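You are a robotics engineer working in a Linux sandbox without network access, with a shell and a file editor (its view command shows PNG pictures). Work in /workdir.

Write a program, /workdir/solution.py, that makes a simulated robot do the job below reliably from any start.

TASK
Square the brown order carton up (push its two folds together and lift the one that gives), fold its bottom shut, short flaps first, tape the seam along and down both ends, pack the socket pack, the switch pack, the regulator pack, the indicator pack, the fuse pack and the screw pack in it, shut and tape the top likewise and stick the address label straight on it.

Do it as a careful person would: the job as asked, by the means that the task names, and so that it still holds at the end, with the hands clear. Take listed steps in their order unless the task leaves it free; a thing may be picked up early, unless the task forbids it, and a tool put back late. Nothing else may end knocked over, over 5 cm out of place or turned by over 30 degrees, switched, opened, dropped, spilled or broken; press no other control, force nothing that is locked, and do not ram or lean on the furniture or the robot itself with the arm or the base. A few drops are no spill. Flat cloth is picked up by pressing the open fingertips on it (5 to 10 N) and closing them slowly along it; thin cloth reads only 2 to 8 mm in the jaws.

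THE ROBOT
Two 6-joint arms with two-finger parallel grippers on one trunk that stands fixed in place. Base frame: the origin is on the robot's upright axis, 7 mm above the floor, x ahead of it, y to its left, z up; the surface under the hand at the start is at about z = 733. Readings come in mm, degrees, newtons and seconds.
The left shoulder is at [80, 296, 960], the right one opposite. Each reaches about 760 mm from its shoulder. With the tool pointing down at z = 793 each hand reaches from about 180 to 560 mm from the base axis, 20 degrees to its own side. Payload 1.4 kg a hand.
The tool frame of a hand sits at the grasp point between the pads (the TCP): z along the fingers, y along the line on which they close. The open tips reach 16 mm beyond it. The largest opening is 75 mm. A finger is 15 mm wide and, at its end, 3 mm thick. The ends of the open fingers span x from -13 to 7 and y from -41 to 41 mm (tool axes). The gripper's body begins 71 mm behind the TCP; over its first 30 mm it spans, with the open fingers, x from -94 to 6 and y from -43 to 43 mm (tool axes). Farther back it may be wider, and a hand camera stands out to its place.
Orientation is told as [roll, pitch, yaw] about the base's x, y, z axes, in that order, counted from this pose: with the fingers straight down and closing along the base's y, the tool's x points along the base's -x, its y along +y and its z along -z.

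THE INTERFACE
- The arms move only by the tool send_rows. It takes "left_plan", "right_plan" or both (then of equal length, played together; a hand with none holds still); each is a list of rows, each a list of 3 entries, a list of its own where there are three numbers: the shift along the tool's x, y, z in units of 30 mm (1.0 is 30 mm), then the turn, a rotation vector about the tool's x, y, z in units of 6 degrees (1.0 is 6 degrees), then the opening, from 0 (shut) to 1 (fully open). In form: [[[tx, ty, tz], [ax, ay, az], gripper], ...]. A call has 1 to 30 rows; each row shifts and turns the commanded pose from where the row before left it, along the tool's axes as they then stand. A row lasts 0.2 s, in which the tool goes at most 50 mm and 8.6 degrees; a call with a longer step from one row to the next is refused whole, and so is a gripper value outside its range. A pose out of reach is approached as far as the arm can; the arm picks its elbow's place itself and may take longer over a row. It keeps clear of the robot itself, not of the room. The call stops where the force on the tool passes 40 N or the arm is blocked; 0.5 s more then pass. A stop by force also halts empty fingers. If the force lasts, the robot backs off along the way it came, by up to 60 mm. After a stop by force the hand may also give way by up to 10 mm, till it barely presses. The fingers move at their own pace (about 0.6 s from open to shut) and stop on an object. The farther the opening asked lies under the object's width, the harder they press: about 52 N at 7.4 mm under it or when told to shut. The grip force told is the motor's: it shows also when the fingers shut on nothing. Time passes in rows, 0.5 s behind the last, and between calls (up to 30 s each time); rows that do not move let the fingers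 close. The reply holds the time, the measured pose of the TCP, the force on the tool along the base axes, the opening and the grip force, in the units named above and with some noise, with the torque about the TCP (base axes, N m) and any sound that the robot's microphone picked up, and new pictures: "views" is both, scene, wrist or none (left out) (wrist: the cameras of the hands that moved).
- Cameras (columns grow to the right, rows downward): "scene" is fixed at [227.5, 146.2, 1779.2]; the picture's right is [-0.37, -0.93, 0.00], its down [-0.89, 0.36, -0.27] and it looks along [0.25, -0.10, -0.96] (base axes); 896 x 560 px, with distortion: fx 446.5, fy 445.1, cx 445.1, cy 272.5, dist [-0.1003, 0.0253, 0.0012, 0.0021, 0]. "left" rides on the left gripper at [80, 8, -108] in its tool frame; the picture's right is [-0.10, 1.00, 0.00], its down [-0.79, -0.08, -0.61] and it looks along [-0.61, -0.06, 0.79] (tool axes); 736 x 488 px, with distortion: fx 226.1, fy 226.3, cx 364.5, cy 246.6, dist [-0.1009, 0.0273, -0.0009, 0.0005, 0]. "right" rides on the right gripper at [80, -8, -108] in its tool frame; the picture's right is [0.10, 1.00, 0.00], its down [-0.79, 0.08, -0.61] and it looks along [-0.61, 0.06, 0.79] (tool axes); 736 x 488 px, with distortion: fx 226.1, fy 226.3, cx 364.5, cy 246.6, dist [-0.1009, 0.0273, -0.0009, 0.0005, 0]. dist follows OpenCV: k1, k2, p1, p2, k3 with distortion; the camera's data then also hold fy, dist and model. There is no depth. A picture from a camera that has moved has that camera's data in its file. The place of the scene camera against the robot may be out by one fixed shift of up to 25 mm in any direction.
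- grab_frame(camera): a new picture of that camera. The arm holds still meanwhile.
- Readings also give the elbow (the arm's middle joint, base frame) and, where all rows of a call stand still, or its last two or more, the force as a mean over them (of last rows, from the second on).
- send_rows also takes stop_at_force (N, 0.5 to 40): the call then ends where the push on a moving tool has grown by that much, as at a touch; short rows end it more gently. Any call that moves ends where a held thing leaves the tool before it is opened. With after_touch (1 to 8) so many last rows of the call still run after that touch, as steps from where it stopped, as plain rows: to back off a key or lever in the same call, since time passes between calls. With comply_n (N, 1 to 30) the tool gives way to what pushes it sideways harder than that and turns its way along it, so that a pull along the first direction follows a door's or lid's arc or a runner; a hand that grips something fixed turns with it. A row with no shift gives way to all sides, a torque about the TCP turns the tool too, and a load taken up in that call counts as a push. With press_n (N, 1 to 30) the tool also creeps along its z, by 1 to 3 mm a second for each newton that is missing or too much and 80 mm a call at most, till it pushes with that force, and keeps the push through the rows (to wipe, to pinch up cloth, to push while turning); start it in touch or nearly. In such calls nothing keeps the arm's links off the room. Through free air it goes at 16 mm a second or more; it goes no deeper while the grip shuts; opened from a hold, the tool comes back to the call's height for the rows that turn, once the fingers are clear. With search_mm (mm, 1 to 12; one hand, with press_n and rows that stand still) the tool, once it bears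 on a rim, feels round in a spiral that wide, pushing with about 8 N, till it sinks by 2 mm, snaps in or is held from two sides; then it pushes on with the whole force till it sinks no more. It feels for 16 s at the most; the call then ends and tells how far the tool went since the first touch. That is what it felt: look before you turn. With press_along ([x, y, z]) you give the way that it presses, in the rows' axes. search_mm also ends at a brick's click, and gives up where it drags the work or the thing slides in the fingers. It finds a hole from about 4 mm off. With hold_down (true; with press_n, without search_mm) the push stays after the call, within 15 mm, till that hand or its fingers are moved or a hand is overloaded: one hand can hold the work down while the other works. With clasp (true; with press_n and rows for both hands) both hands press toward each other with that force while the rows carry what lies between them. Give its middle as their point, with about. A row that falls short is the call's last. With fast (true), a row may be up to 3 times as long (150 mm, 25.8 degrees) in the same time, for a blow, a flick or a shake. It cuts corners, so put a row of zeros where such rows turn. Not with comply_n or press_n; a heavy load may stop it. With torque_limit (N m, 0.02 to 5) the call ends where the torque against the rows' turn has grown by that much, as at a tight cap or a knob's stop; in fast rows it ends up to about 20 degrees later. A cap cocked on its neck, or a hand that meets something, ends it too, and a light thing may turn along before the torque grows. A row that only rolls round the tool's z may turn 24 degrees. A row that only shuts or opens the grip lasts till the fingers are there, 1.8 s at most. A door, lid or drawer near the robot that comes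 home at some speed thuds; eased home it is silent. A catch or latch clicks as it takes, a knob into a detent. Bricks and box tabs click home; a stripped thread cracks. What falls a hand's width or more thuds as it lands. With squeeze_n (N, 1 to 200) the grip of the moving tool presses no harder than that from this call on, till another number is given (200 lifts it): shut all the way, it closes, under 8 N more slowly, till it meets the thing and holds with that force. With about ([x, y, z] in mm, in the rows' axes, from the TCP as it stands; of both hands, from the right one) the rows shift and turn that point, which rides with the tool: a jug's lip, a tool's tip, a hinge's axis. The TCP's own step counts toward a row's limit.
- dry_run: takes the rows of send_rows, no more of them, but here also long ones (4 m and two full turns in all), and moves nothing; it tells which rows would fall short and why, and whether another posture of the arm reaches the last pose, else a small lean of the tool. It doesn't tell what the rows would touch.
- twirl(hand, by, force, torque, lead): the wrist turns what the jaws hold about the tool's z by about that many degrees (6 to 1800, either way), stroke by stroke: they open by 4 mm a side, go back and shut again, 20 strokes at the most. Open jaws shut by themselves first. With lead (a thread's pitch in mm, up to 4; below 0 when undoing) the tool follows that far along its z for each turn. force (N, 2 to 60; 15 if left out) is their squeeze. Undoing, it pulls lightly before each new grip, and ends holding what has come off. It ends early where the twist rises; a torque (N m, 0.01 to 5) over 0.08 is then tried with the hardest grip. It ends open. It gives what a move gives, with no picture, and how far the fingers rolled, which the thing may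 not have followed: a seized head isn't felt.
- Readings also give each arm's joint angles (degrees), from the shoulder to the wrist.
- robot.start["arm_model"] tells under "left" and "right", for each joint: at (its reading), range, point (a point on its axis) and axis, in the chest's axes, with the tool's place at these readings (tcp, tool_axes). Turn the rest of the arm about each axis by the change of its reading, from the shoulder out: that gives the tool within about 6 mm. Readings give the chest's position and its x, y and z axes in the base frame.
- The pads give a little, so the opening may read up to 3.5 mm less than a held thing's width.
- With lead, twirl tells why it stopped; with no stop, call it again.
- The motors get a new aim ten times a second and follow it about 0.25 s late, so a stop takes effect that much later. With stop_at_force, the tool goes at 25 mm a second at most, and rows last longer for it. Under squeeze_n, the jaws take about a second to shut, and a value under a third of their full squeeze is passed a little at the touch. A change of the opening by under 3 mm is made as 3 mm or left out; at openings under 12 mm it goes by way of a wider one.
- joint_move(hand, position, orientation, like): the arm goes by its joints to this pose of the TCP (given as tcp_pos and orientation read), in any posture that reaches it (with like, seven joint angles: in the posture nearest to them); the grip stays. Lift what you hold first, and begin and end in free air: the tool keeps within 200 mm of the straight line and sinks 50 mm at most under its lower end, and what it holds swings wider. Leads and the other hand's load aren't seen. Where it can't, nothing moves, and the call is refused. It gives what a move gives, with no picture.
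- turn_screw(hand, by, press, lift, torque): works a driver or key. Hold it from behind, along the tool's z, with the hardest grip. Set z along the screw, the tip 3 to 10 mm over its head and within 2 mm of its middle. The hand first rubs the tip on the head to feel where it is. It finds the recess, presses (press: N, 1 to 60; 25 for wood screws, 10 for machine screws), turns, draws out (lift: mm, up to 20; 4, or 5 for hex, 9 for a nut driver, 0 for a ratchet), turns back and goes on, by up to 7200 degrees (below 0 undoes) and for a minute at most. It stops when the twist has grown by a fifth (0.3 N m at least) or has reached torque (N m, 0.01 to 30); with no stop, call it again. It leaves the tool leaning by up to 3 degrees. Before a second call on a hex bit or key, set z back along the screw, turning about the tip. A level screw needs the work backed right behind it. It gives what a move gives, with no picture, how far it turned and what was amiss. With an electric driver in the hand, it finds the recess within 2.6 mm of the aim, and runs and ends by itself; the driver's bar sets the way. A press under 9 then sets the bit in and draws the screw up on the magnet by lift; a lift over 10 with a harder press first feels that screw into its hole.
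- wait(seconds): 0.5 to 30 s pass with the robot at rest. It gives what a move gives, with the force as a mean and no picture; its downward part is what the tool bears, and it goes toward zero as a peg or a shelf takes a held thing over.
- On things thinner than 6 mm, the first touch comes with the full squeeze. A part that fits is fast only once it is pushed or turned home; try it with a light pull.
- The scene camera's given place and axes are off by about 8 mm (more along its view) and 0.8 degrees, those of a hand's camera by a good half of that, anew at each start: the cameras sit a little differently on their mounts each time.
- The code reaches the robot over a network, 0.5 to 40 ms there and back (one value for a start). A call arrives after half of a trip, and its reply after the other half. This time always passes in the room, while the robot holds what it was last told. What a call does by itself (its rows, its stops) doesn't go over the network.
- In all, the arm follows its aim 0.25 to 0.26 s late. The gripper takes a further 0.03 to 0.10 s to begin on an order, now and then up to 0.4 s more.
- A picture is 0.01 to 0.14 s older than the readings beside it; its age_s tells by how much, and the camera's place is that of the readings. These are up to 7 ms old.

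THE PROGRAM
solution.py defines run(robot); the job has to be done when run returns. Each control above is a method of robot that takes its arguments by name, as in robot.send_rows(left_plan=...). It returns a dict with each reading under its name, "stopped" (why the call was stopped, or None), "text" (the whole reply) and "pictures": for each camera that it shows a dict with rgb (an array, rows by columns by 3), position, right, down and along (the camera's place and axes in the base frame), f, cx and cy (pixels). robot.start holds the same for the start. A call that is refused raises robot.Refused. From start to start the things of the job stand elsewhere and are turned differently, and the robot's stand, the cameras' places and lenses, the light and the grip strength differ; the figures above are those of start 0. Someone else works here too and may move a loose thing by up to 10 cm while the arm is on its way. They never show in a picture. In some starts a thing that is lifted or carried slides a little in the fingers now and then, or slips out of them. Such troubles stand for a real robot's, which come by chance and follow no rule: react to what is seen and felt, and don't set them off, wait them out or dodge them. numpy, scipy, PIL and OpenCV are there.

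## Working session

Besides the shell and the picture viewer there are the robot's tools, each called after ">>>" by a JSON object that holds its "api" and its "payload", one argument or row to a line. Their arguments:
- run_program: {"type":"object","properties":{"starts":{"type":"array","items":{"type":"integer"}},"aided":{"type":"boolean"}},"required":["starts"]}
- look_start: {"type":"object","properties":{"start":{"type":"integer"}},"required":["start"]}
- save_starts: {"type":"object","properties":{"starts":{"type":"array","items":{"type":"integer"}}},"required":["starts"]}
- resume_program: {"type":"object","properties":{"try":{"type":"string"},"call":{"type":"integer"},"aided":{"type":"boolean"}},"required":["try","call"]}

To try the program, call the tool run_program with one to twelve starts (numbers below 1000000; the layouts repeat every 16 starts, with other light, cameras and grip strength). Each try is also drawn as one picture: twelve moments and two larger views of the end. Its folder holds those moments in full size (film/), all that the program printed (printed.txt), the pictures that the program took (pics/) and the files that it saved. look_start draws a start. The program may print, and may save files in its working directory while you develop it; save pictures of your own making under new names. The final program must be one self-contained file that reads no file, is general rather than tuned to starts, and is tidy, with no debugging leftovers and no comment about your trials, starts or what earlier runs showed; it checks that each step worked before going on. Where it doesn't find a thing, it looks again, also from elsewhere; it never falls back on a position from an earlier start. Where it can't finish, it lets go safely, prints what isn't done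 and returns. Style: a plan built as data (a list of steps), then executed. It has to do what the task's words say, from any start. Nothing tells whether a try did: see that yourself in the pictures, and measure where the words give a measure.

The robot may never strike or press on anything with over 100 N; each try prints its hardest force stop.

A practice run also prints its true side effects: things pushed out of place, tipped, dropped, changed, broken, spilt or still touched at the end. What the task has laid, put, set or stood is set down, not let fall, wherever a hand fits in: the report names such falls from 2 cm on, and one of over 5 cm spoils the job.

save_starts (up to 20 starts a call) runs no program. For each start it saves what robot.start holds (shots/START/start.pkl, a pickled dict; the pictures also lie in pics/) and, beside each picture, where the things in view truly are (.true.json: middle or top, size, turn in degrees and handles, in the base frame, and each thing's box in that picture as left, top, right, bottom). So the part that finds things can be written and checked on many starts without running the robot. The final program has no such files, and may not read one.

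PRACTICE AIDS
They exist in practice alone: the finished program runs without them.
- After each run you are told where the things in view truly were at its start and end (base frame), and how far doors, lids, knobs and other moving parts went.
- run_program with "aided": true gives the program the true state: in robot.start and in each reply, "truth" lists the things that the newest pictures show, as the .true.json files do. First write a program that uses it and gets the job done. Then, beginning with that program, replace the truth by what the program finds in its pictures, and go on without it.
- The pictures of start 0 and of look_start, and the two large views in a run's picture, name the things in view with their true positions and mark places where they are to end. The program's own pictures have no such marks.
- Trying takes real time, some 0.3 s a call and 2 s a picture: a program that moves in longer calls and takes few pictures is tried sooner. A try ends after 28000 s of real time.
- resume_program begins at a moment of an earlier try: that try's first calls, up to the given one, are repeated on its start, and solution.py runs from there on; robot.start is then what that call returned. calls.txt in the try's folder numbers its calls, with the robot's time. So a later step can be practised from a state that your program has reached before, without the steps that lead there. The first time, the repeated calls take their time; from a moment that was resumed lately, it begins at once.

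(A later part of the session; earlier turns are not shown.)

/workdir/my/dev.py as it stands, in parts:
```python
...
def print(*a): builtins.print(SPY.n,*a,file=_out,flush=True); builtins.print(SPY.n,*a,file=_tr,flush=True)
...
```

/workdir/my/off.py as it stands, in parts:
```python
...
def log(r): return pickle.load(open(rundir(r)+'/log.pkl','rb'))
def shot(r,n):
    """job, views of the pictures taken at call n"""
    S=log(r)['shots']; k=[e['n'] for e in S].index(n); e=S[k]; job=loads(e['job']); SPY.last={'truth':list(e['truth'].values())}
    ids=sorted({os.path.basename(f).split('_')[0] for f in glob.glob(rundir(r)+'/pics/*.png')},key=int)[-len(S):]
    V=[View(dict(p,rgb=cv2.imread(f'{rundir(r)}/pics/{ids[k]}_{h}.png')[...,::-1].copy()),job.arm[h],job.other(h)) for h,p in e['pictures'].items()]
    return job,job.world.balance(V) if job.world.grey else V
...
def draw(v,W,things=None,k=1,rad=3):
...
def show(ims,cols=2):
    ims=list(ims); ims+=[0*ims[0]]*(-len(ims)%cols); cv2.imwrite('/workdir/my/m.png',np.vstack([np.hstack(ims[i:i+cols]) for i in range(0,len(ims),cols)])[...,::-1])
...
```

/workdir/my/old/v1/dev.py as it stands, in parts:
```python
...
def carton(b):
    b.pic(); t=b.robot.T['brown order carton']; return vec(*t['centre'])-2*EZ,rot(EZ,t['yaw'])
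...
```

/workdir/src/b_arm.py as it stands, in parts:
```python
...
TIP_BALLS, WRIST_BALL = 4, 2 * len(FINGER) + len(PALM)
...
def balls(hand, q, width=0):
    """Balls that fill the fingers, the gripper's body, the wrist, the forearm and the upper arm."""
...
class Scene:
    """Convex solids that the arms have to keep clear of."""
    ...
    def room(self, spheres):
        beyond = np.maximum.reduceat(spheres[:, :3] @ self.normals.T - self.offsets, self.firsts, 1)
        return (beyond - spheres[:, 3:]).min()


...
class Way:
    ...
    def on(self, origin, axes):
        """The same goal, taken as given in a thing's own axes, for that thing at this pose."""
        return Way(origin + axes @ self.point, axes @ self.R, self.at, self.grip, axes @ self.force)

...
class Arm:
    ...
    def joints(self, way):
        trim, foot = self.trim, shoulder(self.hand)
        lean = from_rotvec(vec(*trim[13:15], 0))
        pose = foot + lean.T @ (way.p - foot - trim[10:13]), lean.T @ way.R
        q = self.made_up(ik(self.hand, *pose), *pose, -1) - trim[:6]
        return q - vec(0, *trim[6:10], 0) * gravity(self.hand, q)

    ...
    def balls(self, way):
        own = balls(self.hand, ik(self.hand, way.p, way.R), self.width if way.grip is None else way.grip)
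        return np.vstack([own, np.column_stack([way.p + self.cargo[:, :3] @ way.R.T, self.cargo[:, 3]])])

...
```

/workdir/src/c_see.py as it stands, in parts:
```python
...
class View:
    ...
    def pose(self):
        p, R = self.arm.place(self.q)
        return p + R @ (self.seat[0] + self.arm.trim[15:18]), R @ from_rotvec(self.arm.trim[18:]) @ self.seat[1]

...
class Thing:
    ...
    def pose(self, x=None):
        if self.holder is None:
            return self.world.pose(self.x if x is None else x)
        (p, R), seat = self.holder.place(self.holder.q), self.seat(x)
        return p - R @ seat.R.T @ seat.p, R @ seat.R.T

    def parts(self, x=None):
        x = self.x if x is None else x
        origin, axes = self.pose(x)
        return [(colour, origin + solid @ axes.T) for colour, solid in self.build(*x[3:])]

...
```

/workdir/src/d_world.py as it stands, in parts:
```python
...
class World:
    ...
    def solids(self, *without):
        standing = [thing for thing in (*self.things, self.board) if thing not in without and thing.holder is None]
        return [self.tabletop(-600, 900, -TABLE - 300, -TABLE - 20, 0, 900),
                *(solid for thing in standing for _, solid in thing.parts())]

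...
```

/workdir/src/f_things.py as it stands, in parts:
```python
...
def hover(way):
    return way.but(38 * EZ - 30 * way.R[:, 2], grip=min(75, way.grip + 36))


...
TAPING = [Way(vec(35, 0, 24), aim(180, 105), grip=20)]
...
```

```bash
cd /workdir; cat src/h_plan.py; cat my/dev.py; cat my/sum.sh; cat my/mk.py
```

```text
# ---------------------------------------------------------------- the label

LABEL_SPOT = vec(28, 0, UPRIGHT_RIM + 2 * BOARD)


def label_place(job):
    """The first place to the left at which the carton leaves the tape gun's own place free."""
    gun, carton = job.world.gun, job.world.carton
    gap = gaps([gun.corners(job.gun_home)])
    places = [vec(job.station[0], y, 0, *carton.x[3:]) for y in range(0, 161, 20)]
    return max(places, key=lambda x: min(45, gap(carton.corners(x)).min()))[:3]


def label_pose(views, origin, axes):
    """Where the label's middle lies in a plane and how it is turned there, if it is there."""
    spots = np.stack(np.meshgrid(np.arange(-60, 61), np.arange(-85, 86), 0), -1)[:, :, 0]
    chart = np.mean([(lookup(view.rgb, view.project(origin + spots @ axes.T)) / view.grey).min(-1) for view in views], 0)
    dark, light = np.percentile(chart, (40, 92))
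    white = cv2.morphologyEx(np.uint8(chart > .45 * dark + .55 * light), cv2.MORPH_CLOSE, np.ones((9, 9)))
    patches = cv2.findContours(white, cv2.RETR_EXTERNAL, cv2.CHAIN_APPROX_SIMPLE)[0]
    for middle, size, turn in map(cv2.minAreaRect, patches):
        if min(size) > 30: print('   label at', vec(*middle) + spots[0, 0, :2], '%.1f' % wrap(turn, 90), vec(*size), '%.1f %.1f' % (dark, light))  #DEV
        if light > 1.3 * dark and 60 < min(size) < 92 and 85 < max(size) < 140:
            return spots[0, 0] + vec(*middle, wrap(turn, 90))
    return None


def peel_label(job):
    feeder = job.world.feeder

    def peel(pitch):
        return [Way(vec(along - 57, 0, 75.5 + up), aim(0, pitch, 90), TIP, grip).on(*feeder.pose())
                for along, up, grip in ((-45, 45, 75), (-25, 0, 10 + pitch), (17, 0, 10 + pitch), (17, 5, 0), (15, 15, 0),
                                        (10, 25, 0), (0, 35, 0), (-15, 50, 0), (-25, 70, 0), (-25, 150, 0))]

    options = [(20,), (28,), (36,), (44,)]
    job.approach(feeder, "right", job.easiest("right", peel, options)[0])
    ways = job.easiest("right", peel, options)
    job.move(8, right=ways[:3])
    job.jaws("right", 0)
    job.move(5, right=ways[3:])
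    job.right.load, job.right.cargo = (.02, TIP), vec((0, 0, 45, 40), (0, 0, 85, 40))


def dab(job, along, push):
    """Ways that bring a left fingertip down on the label, so far from its middle."""
    way = Way(LABEL_SPOT + (0, along, 1), aim(-50, 50), PAD, 0).on(*job.world.carton.pose())
    return [way.but(15 * EZ), way, way.but(force=-push * EZ), way, way.but(15 * EZ)]


def lay_label(job):
    """Peels the label off, sees how it hangs in the jaws, lays it straight on the carton and pins it there."""
    carton, seat = job.world.carton, NOTHING

    def held(back, up, grip=0):
        axes = rot(EZ, -seat[2])
        point = LABEL_SPOT - axes @ vec(seat[0], 38 + back, -up)
        return Way(point, axes @ aim(90, 30, 90), TIP, grip).on(*carton.pose())

    if not job.right.load[0]:
        peel_label(job)
    job.travel(left=Way(LABEL_SPOT + (0, 170, 210), aim(-33, 45, 45), CAMERA, 0).on(*carton.pose()), right=held(0, 130))
    job.move(8, right=held(0, 85))
    views = job.views("left")
    job.find(carton, views)
    slope = carton.pose()[1] @ rot(EX, -33)
    seat = label_pose(views, job.right.point(TIP) + 40 * slope[:, 1], slope)
    if seat is None:
        job.right.unload()
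        raise Trouble("the label is not in the jaws")
    job.move(8, right=[held(0, 85), held(0, 8)])
    job.right.cargo = job.right.cargo[:0]
    job.travel(left=dab(job, 32, 0)[0].but(25 * EZ))
    job.move(6, left=dab(job, 32, 5) + dab(job, 7, 8)[:3])
    job.jaws("right", 11)
    job.right.unload()
    job.move(4, right=held(60, 8, 11))
    job.move(right=held(90, 50, 11))
    job.move(8, left=dab(job, 7, 0)[3:])


def rub_label(job):
    carton = job.world.carton
    ways = [way for along in (-12, -30, -47, 12, 30, 47) for way in dab(job, along, 5)]
    job.travel(left=ways[0])
    job.move(8, left=ways + [ways[-1].but(35 * EZ)])
    views = job.behold(carton)
    job.find(carton, views)
    origin, axes = carton.pose()
    pose = label_pose(views, origin + axes @ LABEL_SPOT, axes)
    if pose is None or abs(pose[2]) > 6:
        raise Trouble("the label does not lie straight on the carton")


# ---------------------------------------------------------------- the plan

def station(job):
    return job.station


def closing(end):
    return [(f"set the carton for the {end} flaps", bring_carton, station),
            (f"fold the short {end} flaps", fold_flaps, True),
            (f"turn the carton for the {end} seam", bring_carton, tape_place),
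            (f"fold the long {end} flaps", fold_flaps, False),
            (f"tape the {end} seam", tape_seam)]


def make_plan():
    return [("survey the table", survey),
            ("move the tape gun aside", park_gun),
            ("move the packs aside", gather_packs, True),
            ("slide the flat carton to the middle", slide_flat),
            ("bring the packs within reach", gather_packs, False),
            ("square the carton up", square_up),
            ("stand the carton bottom up", roll_over, LYING),
            *closing("bottom"),
            ("set the carton straight", bring_carton, station),
            ("tip the carton on its side", roll_over, UPTURNED),
            ("stand the carton on its bottom", roll_over, TIPPED),
            *((f"pack the {name}", stow, name) for name in PACKS),
            *closing("top"),
            ("set the carton for the label", bring_carton, label_place),
            ("put the tape gun back", return_gun),
            ("lay the address label on", lay_label),
            ("press the label down", rub_label),
            ("take the hands away", Job.go_home, *HANDS)]


def retreat(arm, empty):
    """A pose a little above the hand's present one and, where it can be, back along its fingers."""
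    ways = [arm.goal.but(shift) for shift in (25 * EZ - 35 * empty * arm.goal.R[:, 2], 35 * EZ, 35 * EZ + 20 * EX)]
    return max(ways, key=lambda way: min(2, arm.slack(way)))


def let_go(job):
    """After some trouble: eases off, backs away, sets down what is held and looks at everything anew."""
    world = job.world
    held = {thing.holder.hand: thing for thing in world.things if thing.holder}
    for hand, thing in list(held.items()):
        if job.arm[hand].width < thing.grasp.grip - 8:
            part_with(held.pop(hand))
    for arm in job.arm.values():
        arm.rest()
    job.move(**{hand: arm.goal.but(grip=arm.width + 15 if hand not in held and arm.width > arm.grip + 5 else None)
                for hand, arm in job.arm.items()})
    job.move(15, **{hand: retreat(arm, hand not in held) for hand, arm in job.arm.items()})
    job.anchor()
    for thing in held.values():
        put(job, thing, thing.source)
    views = job.behold(world.carton) + job.overview()
    for thing in world.things:
        world.find(thing, views)


def carry_out(job, step):
    _, action, *arguments = step
    for _ in range(TRIES):
        try:
            action(job, *arguments)
            return True
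        except Trouble as trouble:
            print(f"{step[0]}: {trouble}")
        try:
            let_go(job)
        except Trouble as trouble:
            print(f"letting go: {trouble}")
    return False


TRIES = 4


def run(robot):
    job, plan = Job(robot), make_plan()
    for i, step in enumerate(plan):
        if not carry_out(job, step):
            print("Not done:", "; ".join(title for title, *_ in plan[i:]))
            return

# ======== dev wrapper
import builtins, pickle, base64, io, time, resource, types
np.set_printoptions(precision=0,suppress=True,linewidth=200,formatter={'float':lambda v:'%.0f'%v})
VERBOSE=False
_out=open('out.txt','w'); _tr=open('trace.txt','w')
def print(*a): builtins.print(SPY.n,*a,file=_out,flush=True); builtins.print(SPY.n,*a,file=_tr,flush=True)
def trace(tag,*a): builtins.print(SPY.n,'    ',tag,*['%.1f'%v for v in a],angles(),file=_tr,flush=True)
def peek(job,*hands): job.shoot(*hands)
def snap(job): job.call('send_rows',left_plan=[[[0,0,0],[0,0,0],job.left.grip/75]],views='scene'); SPY.log.append(dict(n=SPY.n,truth=now()))
class Spy:
    def __init__(s,robot): s.robot=robot; s.n=0; s.start=s.last=robot.start; s.Refused=robot.Refused; s.T={t['name']:t for t in robot.start.get('truth') or []}; s.log=[]; s.job=None; s.pic=0
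    def __getattr__(s,name):
        def call(**kw):
            r=getattr(s.robot,name)(**kw); s.n+=1; s.last=r
            extra=[l[:150] for l in r['text'].split('\n') if l and not l.startswith(('time','left_','right_','chest','truth','pictures','stops so far')) and 'joints allow' not in l and len(l)<400 and '.png' not in l]
            if extra and all(l.startswith('heard: rip') for l in extra): trace(str(extra))
            elif extra and not r.get('pictures'): print('  >>',extra)
            for t in r.get('truth') or []: s.T[t['name']]=t
            return r
        return call
def now(): return {t['name']:t for t in SPY.last.get('truth') or []}
def angles():
    return ' '.join(''.join(w[0] for w in n.split()[3:5])+'%d'%round(t['now']) for n,t in sorted(now().items(),key=lambda k:k[0][::-1]) if 'now' in t and abs(t['now'])>1.5 and 'back wall' not in n and 'right wall' not in n)
def walls():
    T=now(); g=lambda n:vec(*T.get('brown order carton '+n,{}).get('centre',(0,0,0)))
    d=g('left top flap')-g('left wall'); return '%s %s turn %d'%(g('left wall'),g('right wall'),bearing((d[0],-d[2])))
def tpose(T,thing):
    t=T.get({'carton':'brown order carton','tape gun':'red tape gun','label feeder':'address label'}.get(thing.name,thing.name))
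    if t is None: return None
    c,y=vec(*t['centre']),t['yaw']
    if thing.name=='carton': return vec(*(c+heading(y+90)*(0,76.75,28.5,-76.75)[thing.world.stance])[:2],y+90)
    if thing.name=='tape gun': return vec(*(c-rot(EZ,y)@vec(93,18.5,0))[:2],y)
    return vec(*c[:2],y+90*(thing.name=='label feeder'))
def togauge(p,g): return vec(*(rot(EZ,g[2])[:2,:2]@(p[:2]-(450,100))+(450,100)+g[:2]),p[2]+g[2])
def gauge(W,T):
    th=[t for t in W.packs+[W.carton,W.feeder] if tpose(T,t) is not None]; A=np.array([tpose(T,t) for t in th]); B=np.array([t.x[:2] for t in th])
    g=solve(lambda g:(np.array([togauge(a,g)[:2] for a in A])-B).ravel(),vec(*np.median(B-A[:,:2],0),0),vec(30,30,2),3,6)[0]
    return vec(*g,W.level-T['socket pack']['foot_top_z'][0])
def terr(thing,T):
    p=tpose(T,thing); g=getattr(thing.world,'gauge',None)
    if p is None or g is None: return ''
    if thing.holder:
        o,A=thing.pose(); t=T[{'tape gun':'red tape gun'}.get(thing.name,thing.name)]; c=vec(*togauge(vec(*t['centre']),g)[:2],t['centre'][2]+g[3])
        return 'held err %s'%((o+A@(vec(93,18.5,29) if thing.name=='tape gun' else thing.weight[1])-c)@A)
    e=thing.x[:3]-togauge(p,g); e[2]=wrap(e[2],180); return 'err %s'%e
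def note(world,thing,before,fit):
    e=terr(thing,now()); d=(thing.x-before)[:3]
    line=('   see',thing.name.split()[0],thing.x,'d',d,'%.2f'%fit,e,angles() if thing.name=='carton' else '')
    big=fit<.35 and not thing.holder or abs(d).max()>12 or (e and max(abs(int(v)) for v in e[e.index('[')+1:-1].split())>5)
    print(*line) if big else builtins.print(SPY.n,*line,file=_tr,flush=True)
class _P(pickle.Pickler):
    def persistent_id(s,o):
        if isinstance(o,Spy): return 'SPY'
        if isinstance(o,(type,types.FunctionType)) and o is not partial and globals().get(o.__name__) is o: return o.__name__
class _U(pickle.Unpickler):
    def persistent_load(s,k): return globals()[k]
def dumps(o): f=io.BytesIO(); _P(f).dump(o); return f.getvalue()
def loads(b): return _U(io.BytesIO(b)).load()
def _pictures(job,hands,old=Rig.pictures):
    P=old(job,hands); heard,job.heard=job.heard,''
    SPY.log.append(dict(n=SPY.n,job=dumps(job),truth=now(),pictures={h:{k:v for k,v in p.items() if k!='rgb'} for h,p in P.items()})); job.heard=heard
    return P
Rig.pictures=_pictures
STATES=[]; LAST=99; FIRST=None
def before(job,i): pass
def after(job): pass
def run(robot):
    global SPY
    SPY=Spy(robot); plan=make_plan(); first=0; t0=time.time(); saved=[]
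    if STATES:
        st=min((pickle.loads(base64.b64decode(s)) for s in STATES),key=lambda s:abs(s['time']-robot.start['time'])+sum(abs(s['tcp'][h]-robot.start[h+'_tcp_pos']).max() for h in HANDS))
        job,first,SPY.n=loads(st['job']),st['next'] if FIRST is None else FIRST,st['n']
        print('resumed',round(st['time']-robot.start['time'],1),[st['tcp'][h]-robot.start[h+'_tcp_pos'] for h in HANDS])
        for a in job.arm.values(): a.read(robot.start)
        J=Job(SPY)
        for o,n in [(job,J),(job.world,J.world)]+[(a,b) for a in job.world.packs+job.world.things for b in J.world.things if a.name==b.name]:
            for k,v in vars(n).items(): vars(o).setdefault(k,v)
    else: job=Job(SPY)
    SPY.job=job
    try:
        for i,step in list(enumerate(plan))[first:LAST+1]:
            SPY.step=i; print('==',i,step[0],'t%d real %d'%(SPY.last['time'],time.time()-t0)); before(job,i)
            if not carry_out(job,step): print('FAILED'); return
            if i==0 and SPY.T:
                W=job.world; W.gauge=gauge(W,SPY.T); print('  gauge',W.gauge,'corner',W.corner,'station',job.station,*[terr(t,SPY.T)[4:] for t in W.things])
            job.heard=''; saved.append(dict(job=dumps(job),next=i+1,n=SPY.n,time=SPY.last['time'],tcp={h:a.told[0] for h,a in job.arm.items()}))
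        after(job)
    except SystemExit: pass
    finally:
        print('== end t%d real %d'%(SPY.last['time'],time.time()-t0)); pickle.dump(dict(states=saved,shots=SPY.log),open('log.pkl','wb'))
#!/bin/bash
# short summary of the last batch
P=${P:-$(ls /workdir/runs | tail -1 | cut -d_ -f1)}
for D in /workdir/runs/${P}_start${S:-*}; do echo "--- $(basename $D)"; awk '$2=="=="&&$3!="end"{s=$3;next} /   |  (slot|stage|park|gauge|draw|!route)/&&!/tape [0-9]|label at/{next} {print s": "$0}' $D/out.txt | cut -c1-${W:-130} | head -${N:-14}; grep -A30 Traceback $D/printed.txt | tail -4; done
"""mk.py [last=N] [tries=N] [from=run_start:step,...] [extra=file] [mock=layouts] | final"""
import sys,pickle,base64,glob,subprocess
A=dict(a.split('=') if '=' in a else (a,1) for a in sys.argv[1:])
s=''.join(open(f).read() for f in sorted(glob.glob('/workdir/src/*.py')))
if 'final' in A:
    s=''.join(l for l in s.splitlines(True) if not l.rstrip().endswith('#DEV')); compile(s,'s','exec'); open('/workdir/solution.py','w').write(s); sys.exit()
s+=open('/workdir/my/dev.py').read()+'LAST=%s\n'%A.get('last',99)
if 'tries' in A: s+='TRIES=%s\n'%A['tries']
if 'first' in A: s+='FIRST=%s\n'%A['first']
if 'extra' in A: s+=open('/workdir/my/'+A['extra']).read()
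for k in A['from'].split(',') if 'from' in A else []:
    r,i=k.split(':'); st=[x for x in pickle.load(open(f'/workdir/runs/{r}/log.pkl','rb'))['states'] if x['next']==int(i)][0]
    s+='STATES.append(%r)\n'%base64.b64encode(pickle.dumps(st)); print('resume',r,'call',st['n'])
compile(s,'s','exec'); open('/workdir/solution.py','w').write(s)
if 'mock' in A: subprocess.run('OMP_NUM_THREADS=1 timeout 500 python3 /workdir/my/mock.py '+A['mock'].replace(',',' '),shell=True)
```

```bash
cd /workdir; cat my/v1.py my/off.py my/pk.py my/ed.py my/mo.sh; echo; cat my/mock.py
```

```text
from off import *
r=sys.argv[1]; ims=[]
for a in sys.argv[2:]:
    n,h=int(a[:-1]),a[-1]; job,V=shot(r,n)
    for v in V:
        if v.arm.hand[0]==h.lower(): ims.append(draw(v,job.world,rad=0) if h.isupper() else v.rgb.copy())
show(ims)
"""offline loader"""
import pickle,glob,sys,time,os
sys.path.insert(0,'/workdir/my'); os.makedirs('/tmp/off',exist_ok=True); os.chdir('/tmp/off')
for f in sorted(glob.glob('/workdir/src/*.py'))+['/workdir/my/dev.py']: exec(compile(open(f).read(),f,'exec'))
from builtins import print
SPY=types.SimpleNamespace(n=0,last={})
def rundir(r): return glob.glob(f'/workdir/runs/{r}')[0]
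def log(r): return pickle.load(open(rundir(r)+'/log.pkl','rb'))
def shot(r,n):
    """job, views of the pictures taken at call n"""
    S=log(r)['shots']; k=[e['n'] for e in S].index(n); e=S[k]; job=loads(e['job']); SPY.last={'truth':list(e['truth'].values())}
    ids=sorted({os.path.basename(f).split('_')[0] for f in glob.glob(rundir(r)+'/pics/*.png')},key=int)[-len(S):]
    V=[View(dict(p,rgb=cv2.imread(f'{rundir(r)}/pics/{ids[k]}_{h}.png')[...,::-1].copy()),job.arm[h],job.other(h)) for h,p in e['pictures'].items()]
    return job,job.world.balance(V) if job.world.grey else V
def load(s):
    L=pickle.load(open(glob.glob(f'/workdir/runs/{"059" if s<8 else "060"}_start{s}/log.pkl')[0],'rb')); T={t['name']:t for e in L for t in e['r'].get('truth',[])}
    A={h:Arm(h,L[0]['r']) for h in HANDS}; V=[]
    for e in L:
        if 'left' not in e['r'].get('pictures',{}): continue
        for h,a in A.items(): a.sent=e['arms'][h]['sent']; a.read(e['r'])
        for h,o in zip(HANDS,HANDS[::-1]): V.append(View(e['r']['pictures'][h],A[h],A[o]))
    return A,V,T
def draw(v,W,things=None,k=1,rad=3):
    i=cv2.resize(v.rgb,None,fx=k,fy=k,interpolation=cv2.INTER_CUBIC); eye=v.pose()[0]
    for t in things or W.things:
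        for c,sd in t.parts():
            C=sd.reshape(-1,3)
            for a,b in outline(sd,eye):
                P=(v.project(np.linspace(C[a],C[b],8))+.5)*k-.5; P=P[abs(P).max(1)<3000]
                if len(P)>1: cv2.polylines(i,[(P*16).astype(np.int32)],False,(0,255,255),1,cv2.LINE_AA,4)
        if rad:
            for r in edges(v,t,W.things,rad)[0][2]: cv2.circle(i,tuple(((r[:2]/r[2]*v.focus+v.middle+.5)*k).astype(int).tolist()),2,(255,0,255),-1)
    return i
def show(ims,cols=2):
    ims=list(ims); ims+=[0*ims[0]]*(-len(ims)%cols); cv2.imwrite('/workdir/my/m.png',np.vstack([np.hstack(ims[i:i+cols]) for i in range(0,len(ims),cols)])[...,::-1])
def mockjob(L):
    job=Job(types.SimpleNamespace(start=pickle.load(open(f'/workdir/shots/{L}/start.pkl','rb')))); W=job.world
    W.level,X,tr,W.board.x,W.corner=pickle.load(open(f'/tmp/cal{L}.pkl','rb'))
    for t,x in zip(W.things,X): t.x=x
    for a,x in zip(W.arms.values(),tr): a.trim=x
    job.station=choose_station(W); return job
def freefit(v,W):
    p0,R0=v.pose(); best=(-1,)
    things=[t for t in W.things if not t.holder]; C=[t.corners() for t in things]
    for s in ((0,0,0),(12,0,0),(12,0,-12),(0,0,-12),(22,0,-5)):
        x=vec(*s,0,0,0)
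        for rad in (14,9,6,4,3):
            v.pose=lambda x=x:(p0+x[:3],from_rotvec(x[3:])@R0)
            M=[edges(v,t,W.things,rad)[0] for t in things]
            x,r=solve(lambda x:np.concatenate([misses((p0+x[:3],from_rotvec(x[3:])@R0),c,m) for c,m in zip(C,M)]),x,vec(15,15,15,3,3,3),max(.8,rad/5),3,np.zeros(6))
        best=max(best,(np.exp(-r*r/2).sum(),list(x)))
    x=vec(*best[1]); v.pose=lambda:(p0+x[:3],from_rotvec(x[3:])@R0); tcp=v.arm.place(v.q)[0]
    return round(best[0]),x,x[:3]+(from_rotvec(x[3:])-np.eye(3))@(tcp-p0)
def plot(x,Y,title='',w=420,h=250):
    im=np.full((h,w,3),255,np.uint8); Y=np.array(Y).reshape(len(x),-1); lo,hi=min(Y.min(),0),max(Y.max(),0); x0,x1=min(x),max(x)
    X=lambda v:int(35+(v-x0)/(x1-x0+1e-9)*(w-45)); Z=lambda v:int(h-20-(v-lo)/(hi-lo+1e-9)*(h-40))
    def ticks(a,b): st=min(s for s in (.1,.2,.5,1,2,5,10,20,50,100,200,500) if (b-a)/s<8); return np.arange(math.ceil(a/st)*st,b+1e-9,st)
    for t in ticks(lo,hi): cv2.line(im,(35,Z(t)),(w,Z(t)),(215,215,215) if t else (120,120,120)); cv2.putText(im,'%g'%round(t,1),(2,Z(t)+4),0,.4,(0,0,0))
    for t in ticks(x0,x1): cv2.line(im,(X(t),15),(X(t),h-15),(215,215,215)); cv2.putText(im,'%g'%round(t,1),(X(t)-10,h-3),0,.4,(0,0,0))
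    for y,c in zip(Y.T,((255,0,0),(0,160,0),(0,0,255),(200,150,0))):
        for a,b in zip(x,y): cv2.circle(im,(X(a),Z(b)),2,c,-1)
    cv2.putText(im,title,(40,12),0,.45,(0,0,0)); return im
from off import *
for r in sys.argv[1:]:
    T={}; seen={}
    for e in log(r)['shots']:
        c=e['truth'].get('brown order carton')
        if not c or 'job' not in e: continue
        W=loads(e['job']).world
        if W.stance!=UPRIGHT or W.carton.x[4]>50: continue
        x=tpose(e['truth'],W.carton); x[2]=wrap(x[2],180)
        for p in W.packs:
            t=e['truth'].get(p.name)
            if t and p not in W.things:
                v=vec(*((vec(*t['centre'])-x)@rot(EZ,x[2]))[:2],t['foot_top_z'][0]+W.gauge[3]-W.level,t['foot_top_z'][1]+W.gauge[3]-W.level,wrap(t['yaw']-x[2],180))
                seen.setdefault(p.name,[]).append(v)
    print(r,*['%s %s%s'%(n[:3],v[0],'' if abs(v[0]-v[-1])[:4].max()<3 else '->%s'%v[-1]) for n,v in seen.items()])
import glob
def sub(f,a,b,n=1):
    f=glob.glob(f'/workdir/src/{f}*')[0] if len(f)==1 else f
    s=open(f).read(); assert a in s,(f,a); open(f,'w').write(s.replace(a,b) if n==0 else s.replace(a,b,n))
def cut(f,a,z,b):
    """replace from a up to (not incl.) z"""
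    f=glob.glob(f'/workdir/src/{f}*')[0]; s=open(f).read(); i=s.index(a); j=s.index(z,i+1) if z else len(s); open(f,'w').write(s[:i]+b+s[j:])
#!/bin/bash
cd /workdir/my; N=${N:-60} python3 mk.py tries=3 mock=$1 "${@:2}" 2>&1 | grep -vE "slot|park |draw |l20|l5-c|l8-c|l9-c|r4-c|r5-c|took|down |stage" | cut -c1-150 | tail -${T:-50}

"""Flow mock: beliefs are true, arms follow their goals."""
import sys,os,pickle,resource,time
src=open('/workdir/solution.py').read()
for L in [int(a) for a in sys.argv[1:]]:
    os.makedirs(f'/tmp/mock{L}',exist_ok=True); os.chdir(f'/tmp/mock{L}')
    exec(compile(src,'/workdir/solution.py','exec')); STATES=[]; TRIES=1; VERBOSE=os.environ.get('V')
    def to_rpy(R): M=R@DOWN; return [bearing((M[2,2],M[2,1])),-math.degrees(math.asin(np.clip(M[2,0],-1,1))),bearing(M[:,0])]
    class Mock:
        class Refused(Exception): pass
        def __init__(s): s.start=pickle.load(open(f'/workdir/shots/{L}/start.pkl','rb')); s.r=dict(s.start,stopped=None,text='',pictures={}); s.r.pop('truth',0); s.start=dict(s.r)
        def send_rows(s,**k):
            for h,a in SPY.job.arm.items():
                for t,r,g in k.get(h+'_plan',[]):
                    assert np.linalg.norm(t)*30<=50 and np.linalg.norm(r)*6<=8.6; s.r[h+'_grip_width']=g*75
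                if h+'_plan' in k:
                    q=a.q_goal+(ik(h,*a.sent)-a.q_goal)*FLEX/(1+FLEX); p,R=fk(h,q)
                    if h=='right' and norm(a.goal.force)>14: p=p+10*unit(a.goal.force)
                    s.r[h+'_tcp_pos'],s.r[h+'_orientation']=p.tolist(),to_rpy(R); n=len(k[h+'_plan'])
            return s.wait(.2*n+.5)
        def wait(s,seconds): s.r['time']+=seconds; SPY.job.heard='rip,'*18+'snap'; return dict(s.r)
        def joint_move(s,**k): return s.wait(1)
    def _survey(W,views):
        W.level,X,tr,W.board.x,W.corner=pickle.load(open(f'/tmp/cal{L}.pkl','rb'))
        for t,x in zip(W.things,X): t.x=x
        for a,x in zip(W.arms.values(),tr): a.trim=x
    World.survey=_survey; World.find=lambda *a,**k:True; World.balance=lambda s,v:v; holds=lambda *a:True; refine=lambda *a,**k:1; note=lambda *a:0; cover=lambda *a,**k:0; lies_inside=lambda *a:True; label_pose=lambda *a:NOTHING
    Job.shoot=lambda s,*h:(s.pictures(h),list(h))[1]
    if os.path.exists('/workdir/my/mockx.py'): exec(open('/workdir/my/mockx.py').read())
    def _play(job,paths,old=Rig.play,**k):
        if SPY.step:
            W=job.world; S={'body':Scene([BODY]),'wall':Scene(W.solids()[:1]),'table':Scene([W.tabletop(0,900,-1700,0,-60,0)]),**{t.name:Scene([s for _,s in t.parts()]) for t in W.things+[W.board] if not t.holder and not(t is W.carton and make_plan()[SPY.step][1] in(fold_flaps,square_up,bring_carton,roll_over))}}; worst={}
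            for i in range(max(map(len,paths.values()))):
                B={h:a.balls(paths[h][min(i,len(paths[h])-1)] if h in paths else a.goal) for h,a in job.arm.items()}
                v={'hands':apart(*B.values())-10}
                for h in paths:
                    w=paths[h][min(i,len(paths[h])-1)]; q=job.arm[h].joints(w); v[h[0]+'-guard']=job.arm[h].leeway(q+job.arm[h].strain(q,w),w.grip)
                    for n,sc in S.items():
                        if sc.room(B[h][4:ARM_BALLS])<2: j=min(range(4,ARM_BALLS),key=lambda j:sc.room(B[h][j:j+1])); v[f'{h[0]}{j}-{n}']=sc.room(B[h][j:j+1])
                for n,x in v.items(): worst[n]=min(worst.get(n,99),x)
            bad={n:round(x) for n,x in worst.items() if x<2 and n not in('r6-tape gun','r7-tape gun','l4-carton')}
            seen=job.__dict__.setdefault('bad',{}); bad={n:x for n,x in bad.items() if x<seen.get((SPY.step,n),9)-2}; seen.update({(SPY.step,n):x for n,x in bad.items()})
            if bad: print('  !near',*['%s %d'%k for k in sorted(bad.items(),key=lambda k:k[1])[:3]])
        return old(job,paths,**k)
    Rig.play=_play
    try: run(Mock())
    finally:
        step=''; builtins.print('--- layout',L); shown=0
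        for l in open('out.txt'):
            l=l.rstrip().split(' ',1)[1]
            if l.startswith('=='): step=l.split()[1]
            if (os.environ.get('V') or not l.startswith(('== ','   ','  stage')) or step=='end') and shown<int(os.environ.get('N',30)): builtins.print(step,l[:170]); shown+=1
```

```bash
cd /workdir; for s in 29 32 31 27; do echo "--- $s"; tail -22 runs/080_start$s/out.txt | cut -c1-190; done
```

```text
--- 29
47   park [400 -391 249]
49    see tape [508 -204 -3] d [0 0 0] 0.00 err [162 -24 -42] 
51    see tape [508 -204 -3] d [0 0 0] 0.00 err [162 -24 -42] 
57    see tape [508 -204 -3] d [0 0 0] 0.00  
57 move the tape gun aside: the tape gun is nowhere to be seen
58   !limit left [1 31 10 99 118 -79] [458 413 1249]
58   !limit right [1 31 7 99 118 -78] [457 -405 1254]
61   !limit left [4 25 21 93 115 -71] [456 389 1249]
61   !limit right [5 28 13 95 115 -72] [460 -378 1260]
69    see tape [514 -180 -9] d [6 24 -5] 0.01  
69   park [400 -391 249]
71    see tape [508 -204 -3] d [0 0 0] 0.00 err [162 -24 -42] 
73    see tape [321 -143 7] d [-187 62 11] 0.09 err [-25 38 -31] 
79    see tape [508 -204 -3] d [0 0 0] 0.00  
79 move the tape gun aside: the tape gun is nowhere to be seen
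80   !limit left [1 30 10 99 117 -79] [458 414 1250]
80   !limit right [1 30 8 99 117 -78] [455 -406 1256]
83   !limit left [4 25 21 93 115 -71] [455 390 1250]
83   !limit right [4 27 13 95 115 -72] [459 -379 1261]
91    see tape [515 -181 -9] d [6 24 -5] 0.01  
91 FAILED
91 == end t193 real 345
--- 32
63    took regulator pack miss [-2 1 -2] width 59.1 held err [-1 -0 -2]
65    down [1 0 2] held err [2 1 0]
68   stage indicator pack [405 381 73] [523 536 -63]
73    took indicator pack miss [-2 1 -2] width 58.8 held err [-1 -2 -1]
75    down [-1 -0 0] held err [4 1 0]
78   stage screw pack [499 307 81] [568 300 0]
83   >> ['stopped in row 5 (left hand): the held thing left the tool; the commanded pose is now the measured one']
83 move the packs aside: stopped in row 5 (left hand): the held thing left the tool; the commanded pose is now the measured one
84   !limit right [1 27 16 97 117 -79] [453 -408 1258]
89    down [1 -0 22] held err [-0 -7 22]
89 letting go: the left hand is held up
89   draw screw pack [0 0 0]
91    see screw [-7 7 5] d [-7 7 5] 0.18 held err [2 -9 94] 
91   !limit right [5 24 21 93 116 -74] [458 -378 1259]
93    see screw [0 0 0] d [0 0 0] 0.00 held err [2 -7 89] 
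99    see screw [844 126 -47] d [844 126 -47] 0.13 held err [2 -761 264] 
99 move the packs aside: the screw pack is nowhere to be seen
100   !limit right [1 26 19 96 118 -79] [451 -408 1256]
105    down [2 -1 22] held err [-1 -8 22]
105 letting go: the left hand is held up
105 FAILED
105 == end t223 real 373
--- 31
362    see screw [396 672 52] d [-4 -6 4] 0.14 err [-2 -1 4] 
362   draw switch pack [381 75 -0]
362 pack the switch pack: the switch pack is hemmed in
363   !limit left [1 32 -1 97 117 -79] [482 409 1238]
363   !limit right [1 33 1 97 118 -79] [474 -411 1249]
366   !limit right [4 27 12 91 115 -73] [463 -382 1277]
374    see switch [381 75 -0] d [0 0 0] 0.00 err [1 3 1] 
374    see regulator [409 578 -13] d [-1 0 1] 0.24 err [-1 3 0] 
374    see indicator [475 476 -37] d [-1 1 1] 0.17 err [-0 2 0] 
374    see screw [392 671 50] d [-9 -7 2] 0.10 err [-7 -3 2] 
374   draw switch pack [381 75 -0]
374 pack the switch pack: the switch pack is hemmed in
375   !limit left [0 32 -0 97 117 -79] [481 410 1238]
375   !limit right [1 31 7 99 118 -79] [456 -410 1253]
378   !limit left [8 21 21 88 112 -62] [447 347 1263]
378   !limit right [5 27 14 95 115 -73] [455 -380 1260]
386    see switch [381 75 -0] d [0 0 0] 0.00 err [1 3 1] 
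386    see regulator [409 578 -13] d [-0 0 0] 0.31 err [-1 2 -0] 
386    see indicator [475 476 -37] d [-1 0 1] 0.21 err [-0 2 0] 
386    see screw [395 671 51] d [-6 -7 3] 0.14 err [-4 -3 3] 
386 FAILED
386 == end t860 real 901
--- 27
154 == 9 turn the carton for the bottom seam t368 real 482
160   !route right -1 (0, 2, 9, 1) [32, 67] [210 -192 1144]
162 == 10 fold the long bottom flaps t403 real 505
195    held [9 7] [87 87] lw87 bb90 lb91 rb94 fb90
199 == 11 tape the bottom seam t472 real 564
202   >> ['the right forearm leant on something, up to 13 N', 'stopped in row 6 (right hand): the arm was blocked; the commanded pose is now the measured one']
202 tape the bottom seam: stopped in row 6 (right hand): the arm was blocked; the commanded pose is now the measured one
204   >> ['the right forearm leant on something, up to 8 N']
216   >> ['the right forearm leant on something, up to 8 N']
218   >> ['the right forearm leant on something, up to 15 N', 'stopped in row 3 (right hand): the arm was blocked; the commanded pose is now the measured one']
218 tape the bottom seam: stopped in row 3 (right hand): the arm was blocked; the commanded pose is now the measured one
219   !limit left [1 32 0 97 117 -79] [475 408 1248]
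220   >> ['the right forearm leant on something, up to 8 N']
222   !limit left [10 23 21 88 111 -61] [458 331 1265]
232   >> ['the right forearm leant on something, up to 7 N']
234   >> ['the right forearm leant on something, up to 10 N', 'stopped in row 2 (right hand): the arm was blocked; the commanded pose is now the measured one']
234 tape the bottom seam: stopped in row 2 (right hand): the arm was blocked; the commanded pose is now the measured one
235   !limit left [1 31 7 98 117 -79] [458 410 1250]
236   >> ['the right forearm leant on something, up to 12 N', 'stopped in row 4 (right hand): the arm was blocked; the commanded pose is now the measured one']
236 letting go: stopped in row 4 (right hand): the arm was blocked; the commanded pose is now the measured one
236 FAILED
236 == end t550 real 610
```

```bash
cd /workdir; head -12 runs/080_start29/out.txt | cut -c1-220; echo; grep -n "left the tool" runs/080*/out.txt | cut -c1-200; ls runs/080_start29 runs/080_start29/film; sed -n 28,40p runs/080_start29/calls.txt | cut -c1-200; tail -30 runs/080_start29/printed.txt | cut -c1-250
```

```text
0 == 0 survey the table t0 real 0
29   gauge [1 5 0 3] corner [242 773 3] station [425 15 0] [0 -1 -0] [2 -0 1] [-0 -2 0] [-0 1 -0] [-0 -0 -0] [-0 1 -0] [0 1 1] [1 -0 0] [-1 -0 1]
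29 == 1 move the tape gun aside t49 real 232
29   park [400 -391 249]
34    took tape gun miss [-1 2 3] width 21.8 held err [0 -0 3]
35   >> ['stopped in row 8 (right hand): the held thing left the tool; the commanded pose is now the measured one']
35 move the tape gun aside: stopped in row 8 (right hand): the held thing left the tool; the commanded pose is now the measured one
36   !limit left [1 31 9 99 117 -79] [459 412 1249]
39   !limit left [6 25 23 94 112 -64] [459 363 1233]
47    see tape [515 -178 -6] d [7 27 -3] 0.01  
47   park [400 -391 249]
49    see tape [508 -204 -3] d [0 0 0] 0.00 err [162 -24 -42] 

runs/080_start26/out.txt:23:97   >> ['stopped in row 5 (left hand): the held thing left the tool; the commanded pose is now the measured one']
runs/080_start26/out.txt:24:97 bring the packs within reach: stopped in row 5 (left hand): the held thing left the tool; the commanded pose is now the measured one
runs/080_start26/out.txt:50:246   >> ['stopped in row 5 (right hand): the held thing left the tool; the commanded pose is now the measured one']
runs/080_start26/out.txt:51:246 tape the bottom seam: stopped in row 5 (right hand): the held thing left the tool; the commanded pose is now the measured one
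runs/080_start28/out.txt:63:323   >> ['stopped in row 4 (left hand): the held thing left the tool; the commanded pose is now the measured one']
runs/080_start28/out.txt:64:323 pack the switch pack: stopped in row 4 (left hand): the held thing left the tool; the commanded pose is now the measured one
runs/080_start29/out.txt:6:35   >> ['stopped in row 8 (right hand): the held thing left the tool; the commanded pose is now the measured one']
runs/080_start29/out.txt:7:35 move the tape gun aside: stopped in row 8 (right hand): the held thing left the tool; the commanded pose is now the measured one
runs/080_start30/out.txt:80:453   >> ['stopped in row 3 (left hand): the held thing left the tool; the commanded pose is now the measured one']
runs/080_start30/out.txt:81:453 pack the switch pack: stopped in row 3 (left hand): the held thing left the tool; the commanded pose is now the measured one
runs/080_start32/out.txt:20:83   >> ['stopped in row 5 (left hand): the held thing left the tool; the commanded pose is now the measured one']
runs/080_start32/out.txt:21:83 move the packs aside: stopped in row 5 (left hand): the held thing left the tool; the commanded pose is now the measured one
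runs/080_start29:
calls.txt
film
film.png
log.pkl
out.txt
pics
printed.txt
solution.py
trace.txt

runs/080_start29/film:
00_0s.png
01_14s.png
02_27s.png
03_40s.png
04_83s.png
05_94s.png
06_108s.png
07_125s.png
08_140s.png
09_157s.png
10_176s.png
11_193s.png
28 48.5 s send_rows
29 49.2 s send_rows
30 82.5 s send_rows
31 83.3 s send_rows
32 85.1 s send_rows
33 87.0 s send_rows
34 88.7 s send_rows
35 91.4 s send_rows
36 92.1 s send_rows
37 93.3 s send_rows
38 94.0 s joint_move
39 94.7 s joint_move
40 97.8 s send_rows
```

```bash
cd /workdir/my; python3 v1.py 080_start29 51l 51r
```

```text
(no output)
```

View /workdir/my/m.png

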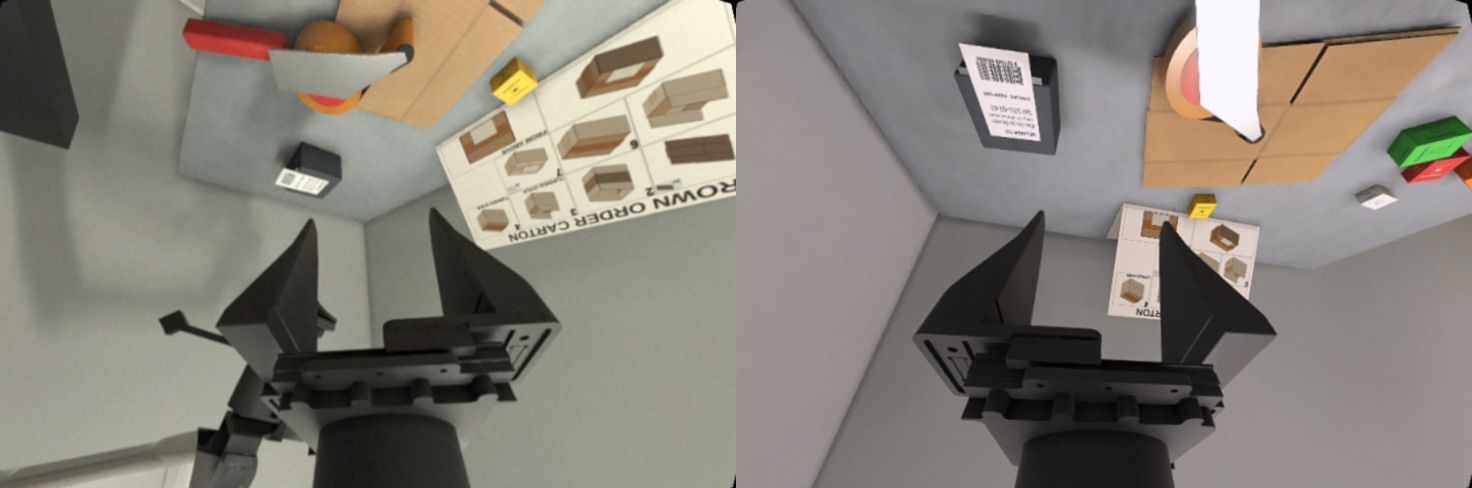

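```bash
cd /workdir; for p in 26:97 26:246 28:323 30:453 32:83; do s=${p%:*}; n=${p#*:}; echo "--- $s"; awk -v n=$n '$1>=n-6 && $1<=n+16' runs/080_start$s/trace.txt | grep -v '!limit' | cut -c1-150 | grep -vE "see (socket|regulator|indicator|fuse|label|carton)" | head -12; done; cd my; python3 - <<'E'
from off import *
for e in log('080_start29')['shots']:
    t=e['truth'].get('red tape gun')
    if t and e['n'] in(29,31,51): print(e['n'],{k:v for k,v in t.items() if k not in('box','boxes')})
E
```

```text
--- 26
92    see screw [602 336 59] d [4 4 0] 0.61 err [2 0 -1] 
92   stage screw pack [602 336 59] [568 300 0]
94    see screw [601 338 59] d [-2 2 -0] 0.51 err [-0 3 -1] 
97   >> ['stopped in row 5 (left hand): the held thing left the tool; the commanded pose is now the measured one']
97 bring the packs within reach: stopped in row 5 (left hand): the held thing left the tool; the commanded pose is now the measured one
109    see tape [431 -384 -132] d [-5 -5 1] 0.61  
109    see switch [543 457 17] d [-1 -2 -1] 0.83 err [-1 1 -1] 
109    see screw [596 334 53] d [4 -9 -6] 0.76 err [-0 0 -0] 
109   stage screw pack [596 334 53] [568 300 0]
111    see screw [596 336 53] d [0 2 0] 0.48 err [0 3 -0] 
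--- 26
241 == 11 tape the bottom seam t557 real 625
243    see tape [432 -383 -133] d [1 1 -1] 0.49 err [0 -3 -1] 
246   >> ['stopped in row 5 (right hand): the held thing left the tool; the commanded pose is now the measured one']
246 tape the bottom seam: stopped in row 5 (right hand): the held thing left the tool; the commanded pose is now the measured one
258    see tape [417 -367 -129] d [-9 19 4] 0.59  
258    see switch [543 457 17] d [0 -0 0] 0.79 err [-1 1 -1] 
258    see screw [565 301 0] d [-2 1 0] 0.64 err [-0 1 0] 
260    see tape [417 -367 -130] d [0 -0 -1] 0.40 err [-0 -3 -1] 
--- 28
317    took switch pack miss [-3 -2 -3] width 49.0 held err [-0 -3 -4]
319    see switch [6 0 2] d [6 0 2] 0.39 held err [1 3 -3] 
319   slot [30, 26, 18, -5, -5] 11 [37 48 80 59 88 -52]
320    down [-5 -4 36] held err [1 2 -6]
323   >> ['stopped in row 4 (left hand): the held thing left the tool; the commanded pose is now the measured one']
323 pack the switch pack: stopped in row 4 (left hand): the held thing left the tool; the commanded pose is now the measured one
335    see tape [478 -543 78] d [-1 -1 -0] 0.64 err [-1 1 1] 
335    see screw [409 555 -54] d [-3 0 0] 0.81 err [-0 0 0] 
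335 == 17 pack the regulator pack t759 real 816
--- 30
449    see switch [3 -2 1] d [3 -2 1] 0.26 held err [2 5 -4] 
449   slot [34, 25, 18, -1, -5] 13 [37 47 81 56 81 -55]
450    down [0 -7 31] held err [0 6 -10]
453   >> ['stopped in row 3 (left hand): the held thing left the tool; the commanded pose is now the measured one']
453 pack the switch pack: stopped in row 3 (left hand): the held thing left the tool; the commanded pose is now the measured one
466    see tape [370 -384 -106] d [0 -1 0] 0.64  
466    see screw [412 658 53] d [-0 -0 0] 0.80 err [-1 -1 1] 
466 == 17 pack the regulator pack t974 real 1028
--- 32
78   stage screw pack [499 307 81] [568 300 0]
80    see screw [501 305 81] d [2 -2 0] 0.62 err [2 -2 -0] 
83   >> ['stopped in row 5 (left hand): the held thing left the tool; the commanded pose is now the measured one']
83 move the packs aside: stopped in row 5 (left hand): the held thing left the tool; the commanded pose is now the measured one
89    down [1 -0 22] held err [-0 -7 22]
89 letting go: the left hand is held up
89   draw screw pack [0 0 0]
91    see screw [-7 7 5] d [-7 7 5] 0.18 held err [2 -9 94] 
93    see screw [0 0 0] d [0 0 0] 0.00 held err [2 -7 89] 
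99    see screw [844 126 -47] d [844 126 -47] 0.13 held err [2 -761 264] 
99 move the packs aside: the screw pack is nowhere to be seen
31 {'name': 'red tape gun', 'centre': [555.0, -188.0, 773.0], 'size': [307.0, 125.0, 58.0], 'yaw': 2.0, 'tilt': 0, 'foot_top_z': [744.0, 802.0], 'handles': [[463.0, -209.0, 773.0]]}
51 {'name': 'red tape gun', 'centre': [405.0, -113.0, 779.0], 'size': [307.0, 125.0, 58.0], 'yaw': 38.0, 'tilt': 173, 'foot_top_z': [732.0, 826.0], 'handles': [[322.0, -157.0, 767.0]]}
```

View /workdir/runs/080_start29/film/05_94s.png

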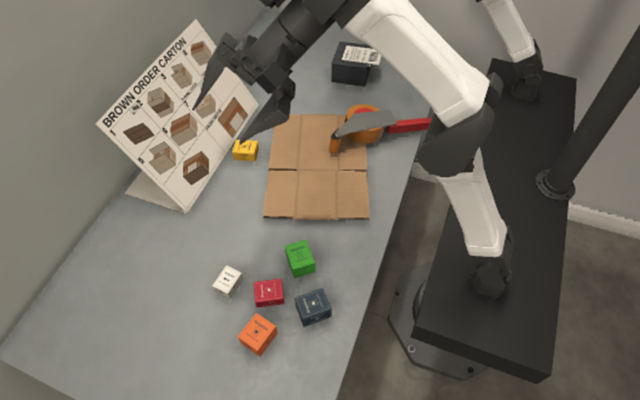

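```bash
cd /workdir/my; grep -E "gauge|park" ../runs/080_start*/out.txt | cut -c1-110; python3 - <<'E'
from off import *
S=log('080_start27')['shots']; print([e['n'] for e in S][-22:])
job,V=shot('080_start27',201); W=job.world; a=job.right
print('corner',W.corner,'gun',W.gun.x,'feeder',W.feeder.x,'carton',W.carton.x)
way=TAPING[0].on(*W.gun.pose())
for w in (hover(way),way):
    B=a.balls(w); print(a.joints(w)); print(B[WRIST_BALL:WRIST_BALL+7])
    for n,sc in {'wall':Scene(W.solids()[:1]),'feeder':Scene([s for _,s in W.feeder.parts()]),'carton':Scene([s for _,s in W.carton.parts()]),'gun':Scene([s for _,s in W.gun.parts()])}.items(): print(n,round(sc.room(B[WRIST_BALL:])),round(sc.room(B[4:WRIST_BALL])))
show([draw(v,W,rad=0) for v in V]+[cv2.resize(cv2.imread('/workdir/runs/080_start27/film/'+sorted(os.listdir('/workdir/runs/080_start27/film'))[-1])[...,::-1],(736,488))])
E
```

```text
../runs/080_start21/out.txt:29   gauge [2 -2 -1 1] corner [215 797 6] station [425 32 0] [-0 0 -0] [1 1 0] [0 
../runs/080_start21/out.txt:29   park [374 -333 282]
../runs/080_start22/out.txt:29   gauge [-2 -0 0 3] corner [199 675 2] station [425 10 0] [0 -1 -0] [2 1 0] [-0
../runs/080_start22/out.txt:29   park [580 -300 288]
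../runs/080_start24/out.txt:29   gauge [-1 -3 -0 6] corner [297 717 -6] station [425 10 0] [-0 0 0] [2 2 0] [-
../runs/080_start24/out.txt:29   park [569 -408 276]
../runs/080_start26/out.txt:29   gauge [3 0 -0 5] corner [357 734 -4] station [425 10 0] [-0 -1 0] [1 -0 1] [-
../runs/080_start26/out.txt:29   park [440 -381 228]
../runs/080_start27/out.txt:29   gauge [-2 2 0 7] corner [251 811 7] station [460 10 0] [0 -0 -1] [1 1 1] [-0 
../runs/080_start27/out.txt:29   park [406 -476 45]
../runs/080_start28/out.txt:29   gauge [2 -3 -0 3] corner [249 685 2] station [425 10 0] [0 0 -0] [2 2 0] [0 -
../runs/080_start28/out.txt:29   park [479 -542 78]
../runs/080_start29/out.txt:29   gauge [1 5 0 3] corner [242 773 3] station [425 15 0] [0 -1 -0] [2 -0 1] [-0 
../runs/080_start29/out.txt:29   park [400 -391 249]
../runs/080_start29/out.txt:47   park [400 -391 249]
../runs/080_start29/out.txt:69   park [400 -391 249]
../runs/080_start30/out.txt:29   gauge [1 2 0 2] corner [372 760 -5] station [425 10 0] [0 -1 0] [1 -1 -0] [-0
../runs/080_start30/out.txt:29   park [393 -371 252]
../runs/080_start31/out.txt:29   gauge [-4 -3 -0 0] corner [159 796 4] station [425 42 0] [-1 1 0] [-0 3 0] [0
../runs/080_start31/out.txt:29   park [323 -452 90]
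../runs/080_start32/out.txt:29   gauge [0 4 0 2] corner [249 673 -2] station [425 10 0] [0 -1 -0] [2 1 0] [-0 
../runs/080_start32/out.txt:29   park [580 -300 288]
../runs/080_start33/out.txt:29   gauge [-1 2 -0 5] corner [296 618 -1] station [425 10 0] [-0 -0 -0] [1 -0 1] 
../runs/080_start33/out.txt:29   park [436 -605 213]
../runs/080_start39/out.txt:29   gauge [-0 2 0 6] corner [96 797 6] station [425 25 0] [0 1 0] [1 4 -0] [-0 1 
../runs/080_start39/out.txt:29   park [458 -407 225]
[76, 86, 90, 92, 102, 128, 135, 154, 158, 162, 199, 201, 208, 210, 212, 214, 217, 224, 226, 228, 230, 233]
corner [251 811 7] gun [405 -478 45] feeder [725 -302 -20] carton [459 -8 57 89 90 90 55 61]
[-36 30 104 43 77 99]
[[363 -519 994 31]
 [414 -555 997 34]
 [361 -517 1068 42]
 [316 -485 1098 38]
 [271 -453 1129 38]
 [226 -420 1159 38]
 [182 -388 1190 55]]
wall 10 35
feeder 223 150
carton 236 201
gun 154 56
[-35 38 108 31 77 101]
[[369 -514 927 31]
 [420 -549 930 34]
 [366 -512 1001 42]
 [327 -485 1043 38]
 [288 -458 1084 38]
 [249 -431 1126 38]
 [210 -404 1168 55]]
wall 15 46
feeder 216 143
carton 229 228
gun 88 0
```

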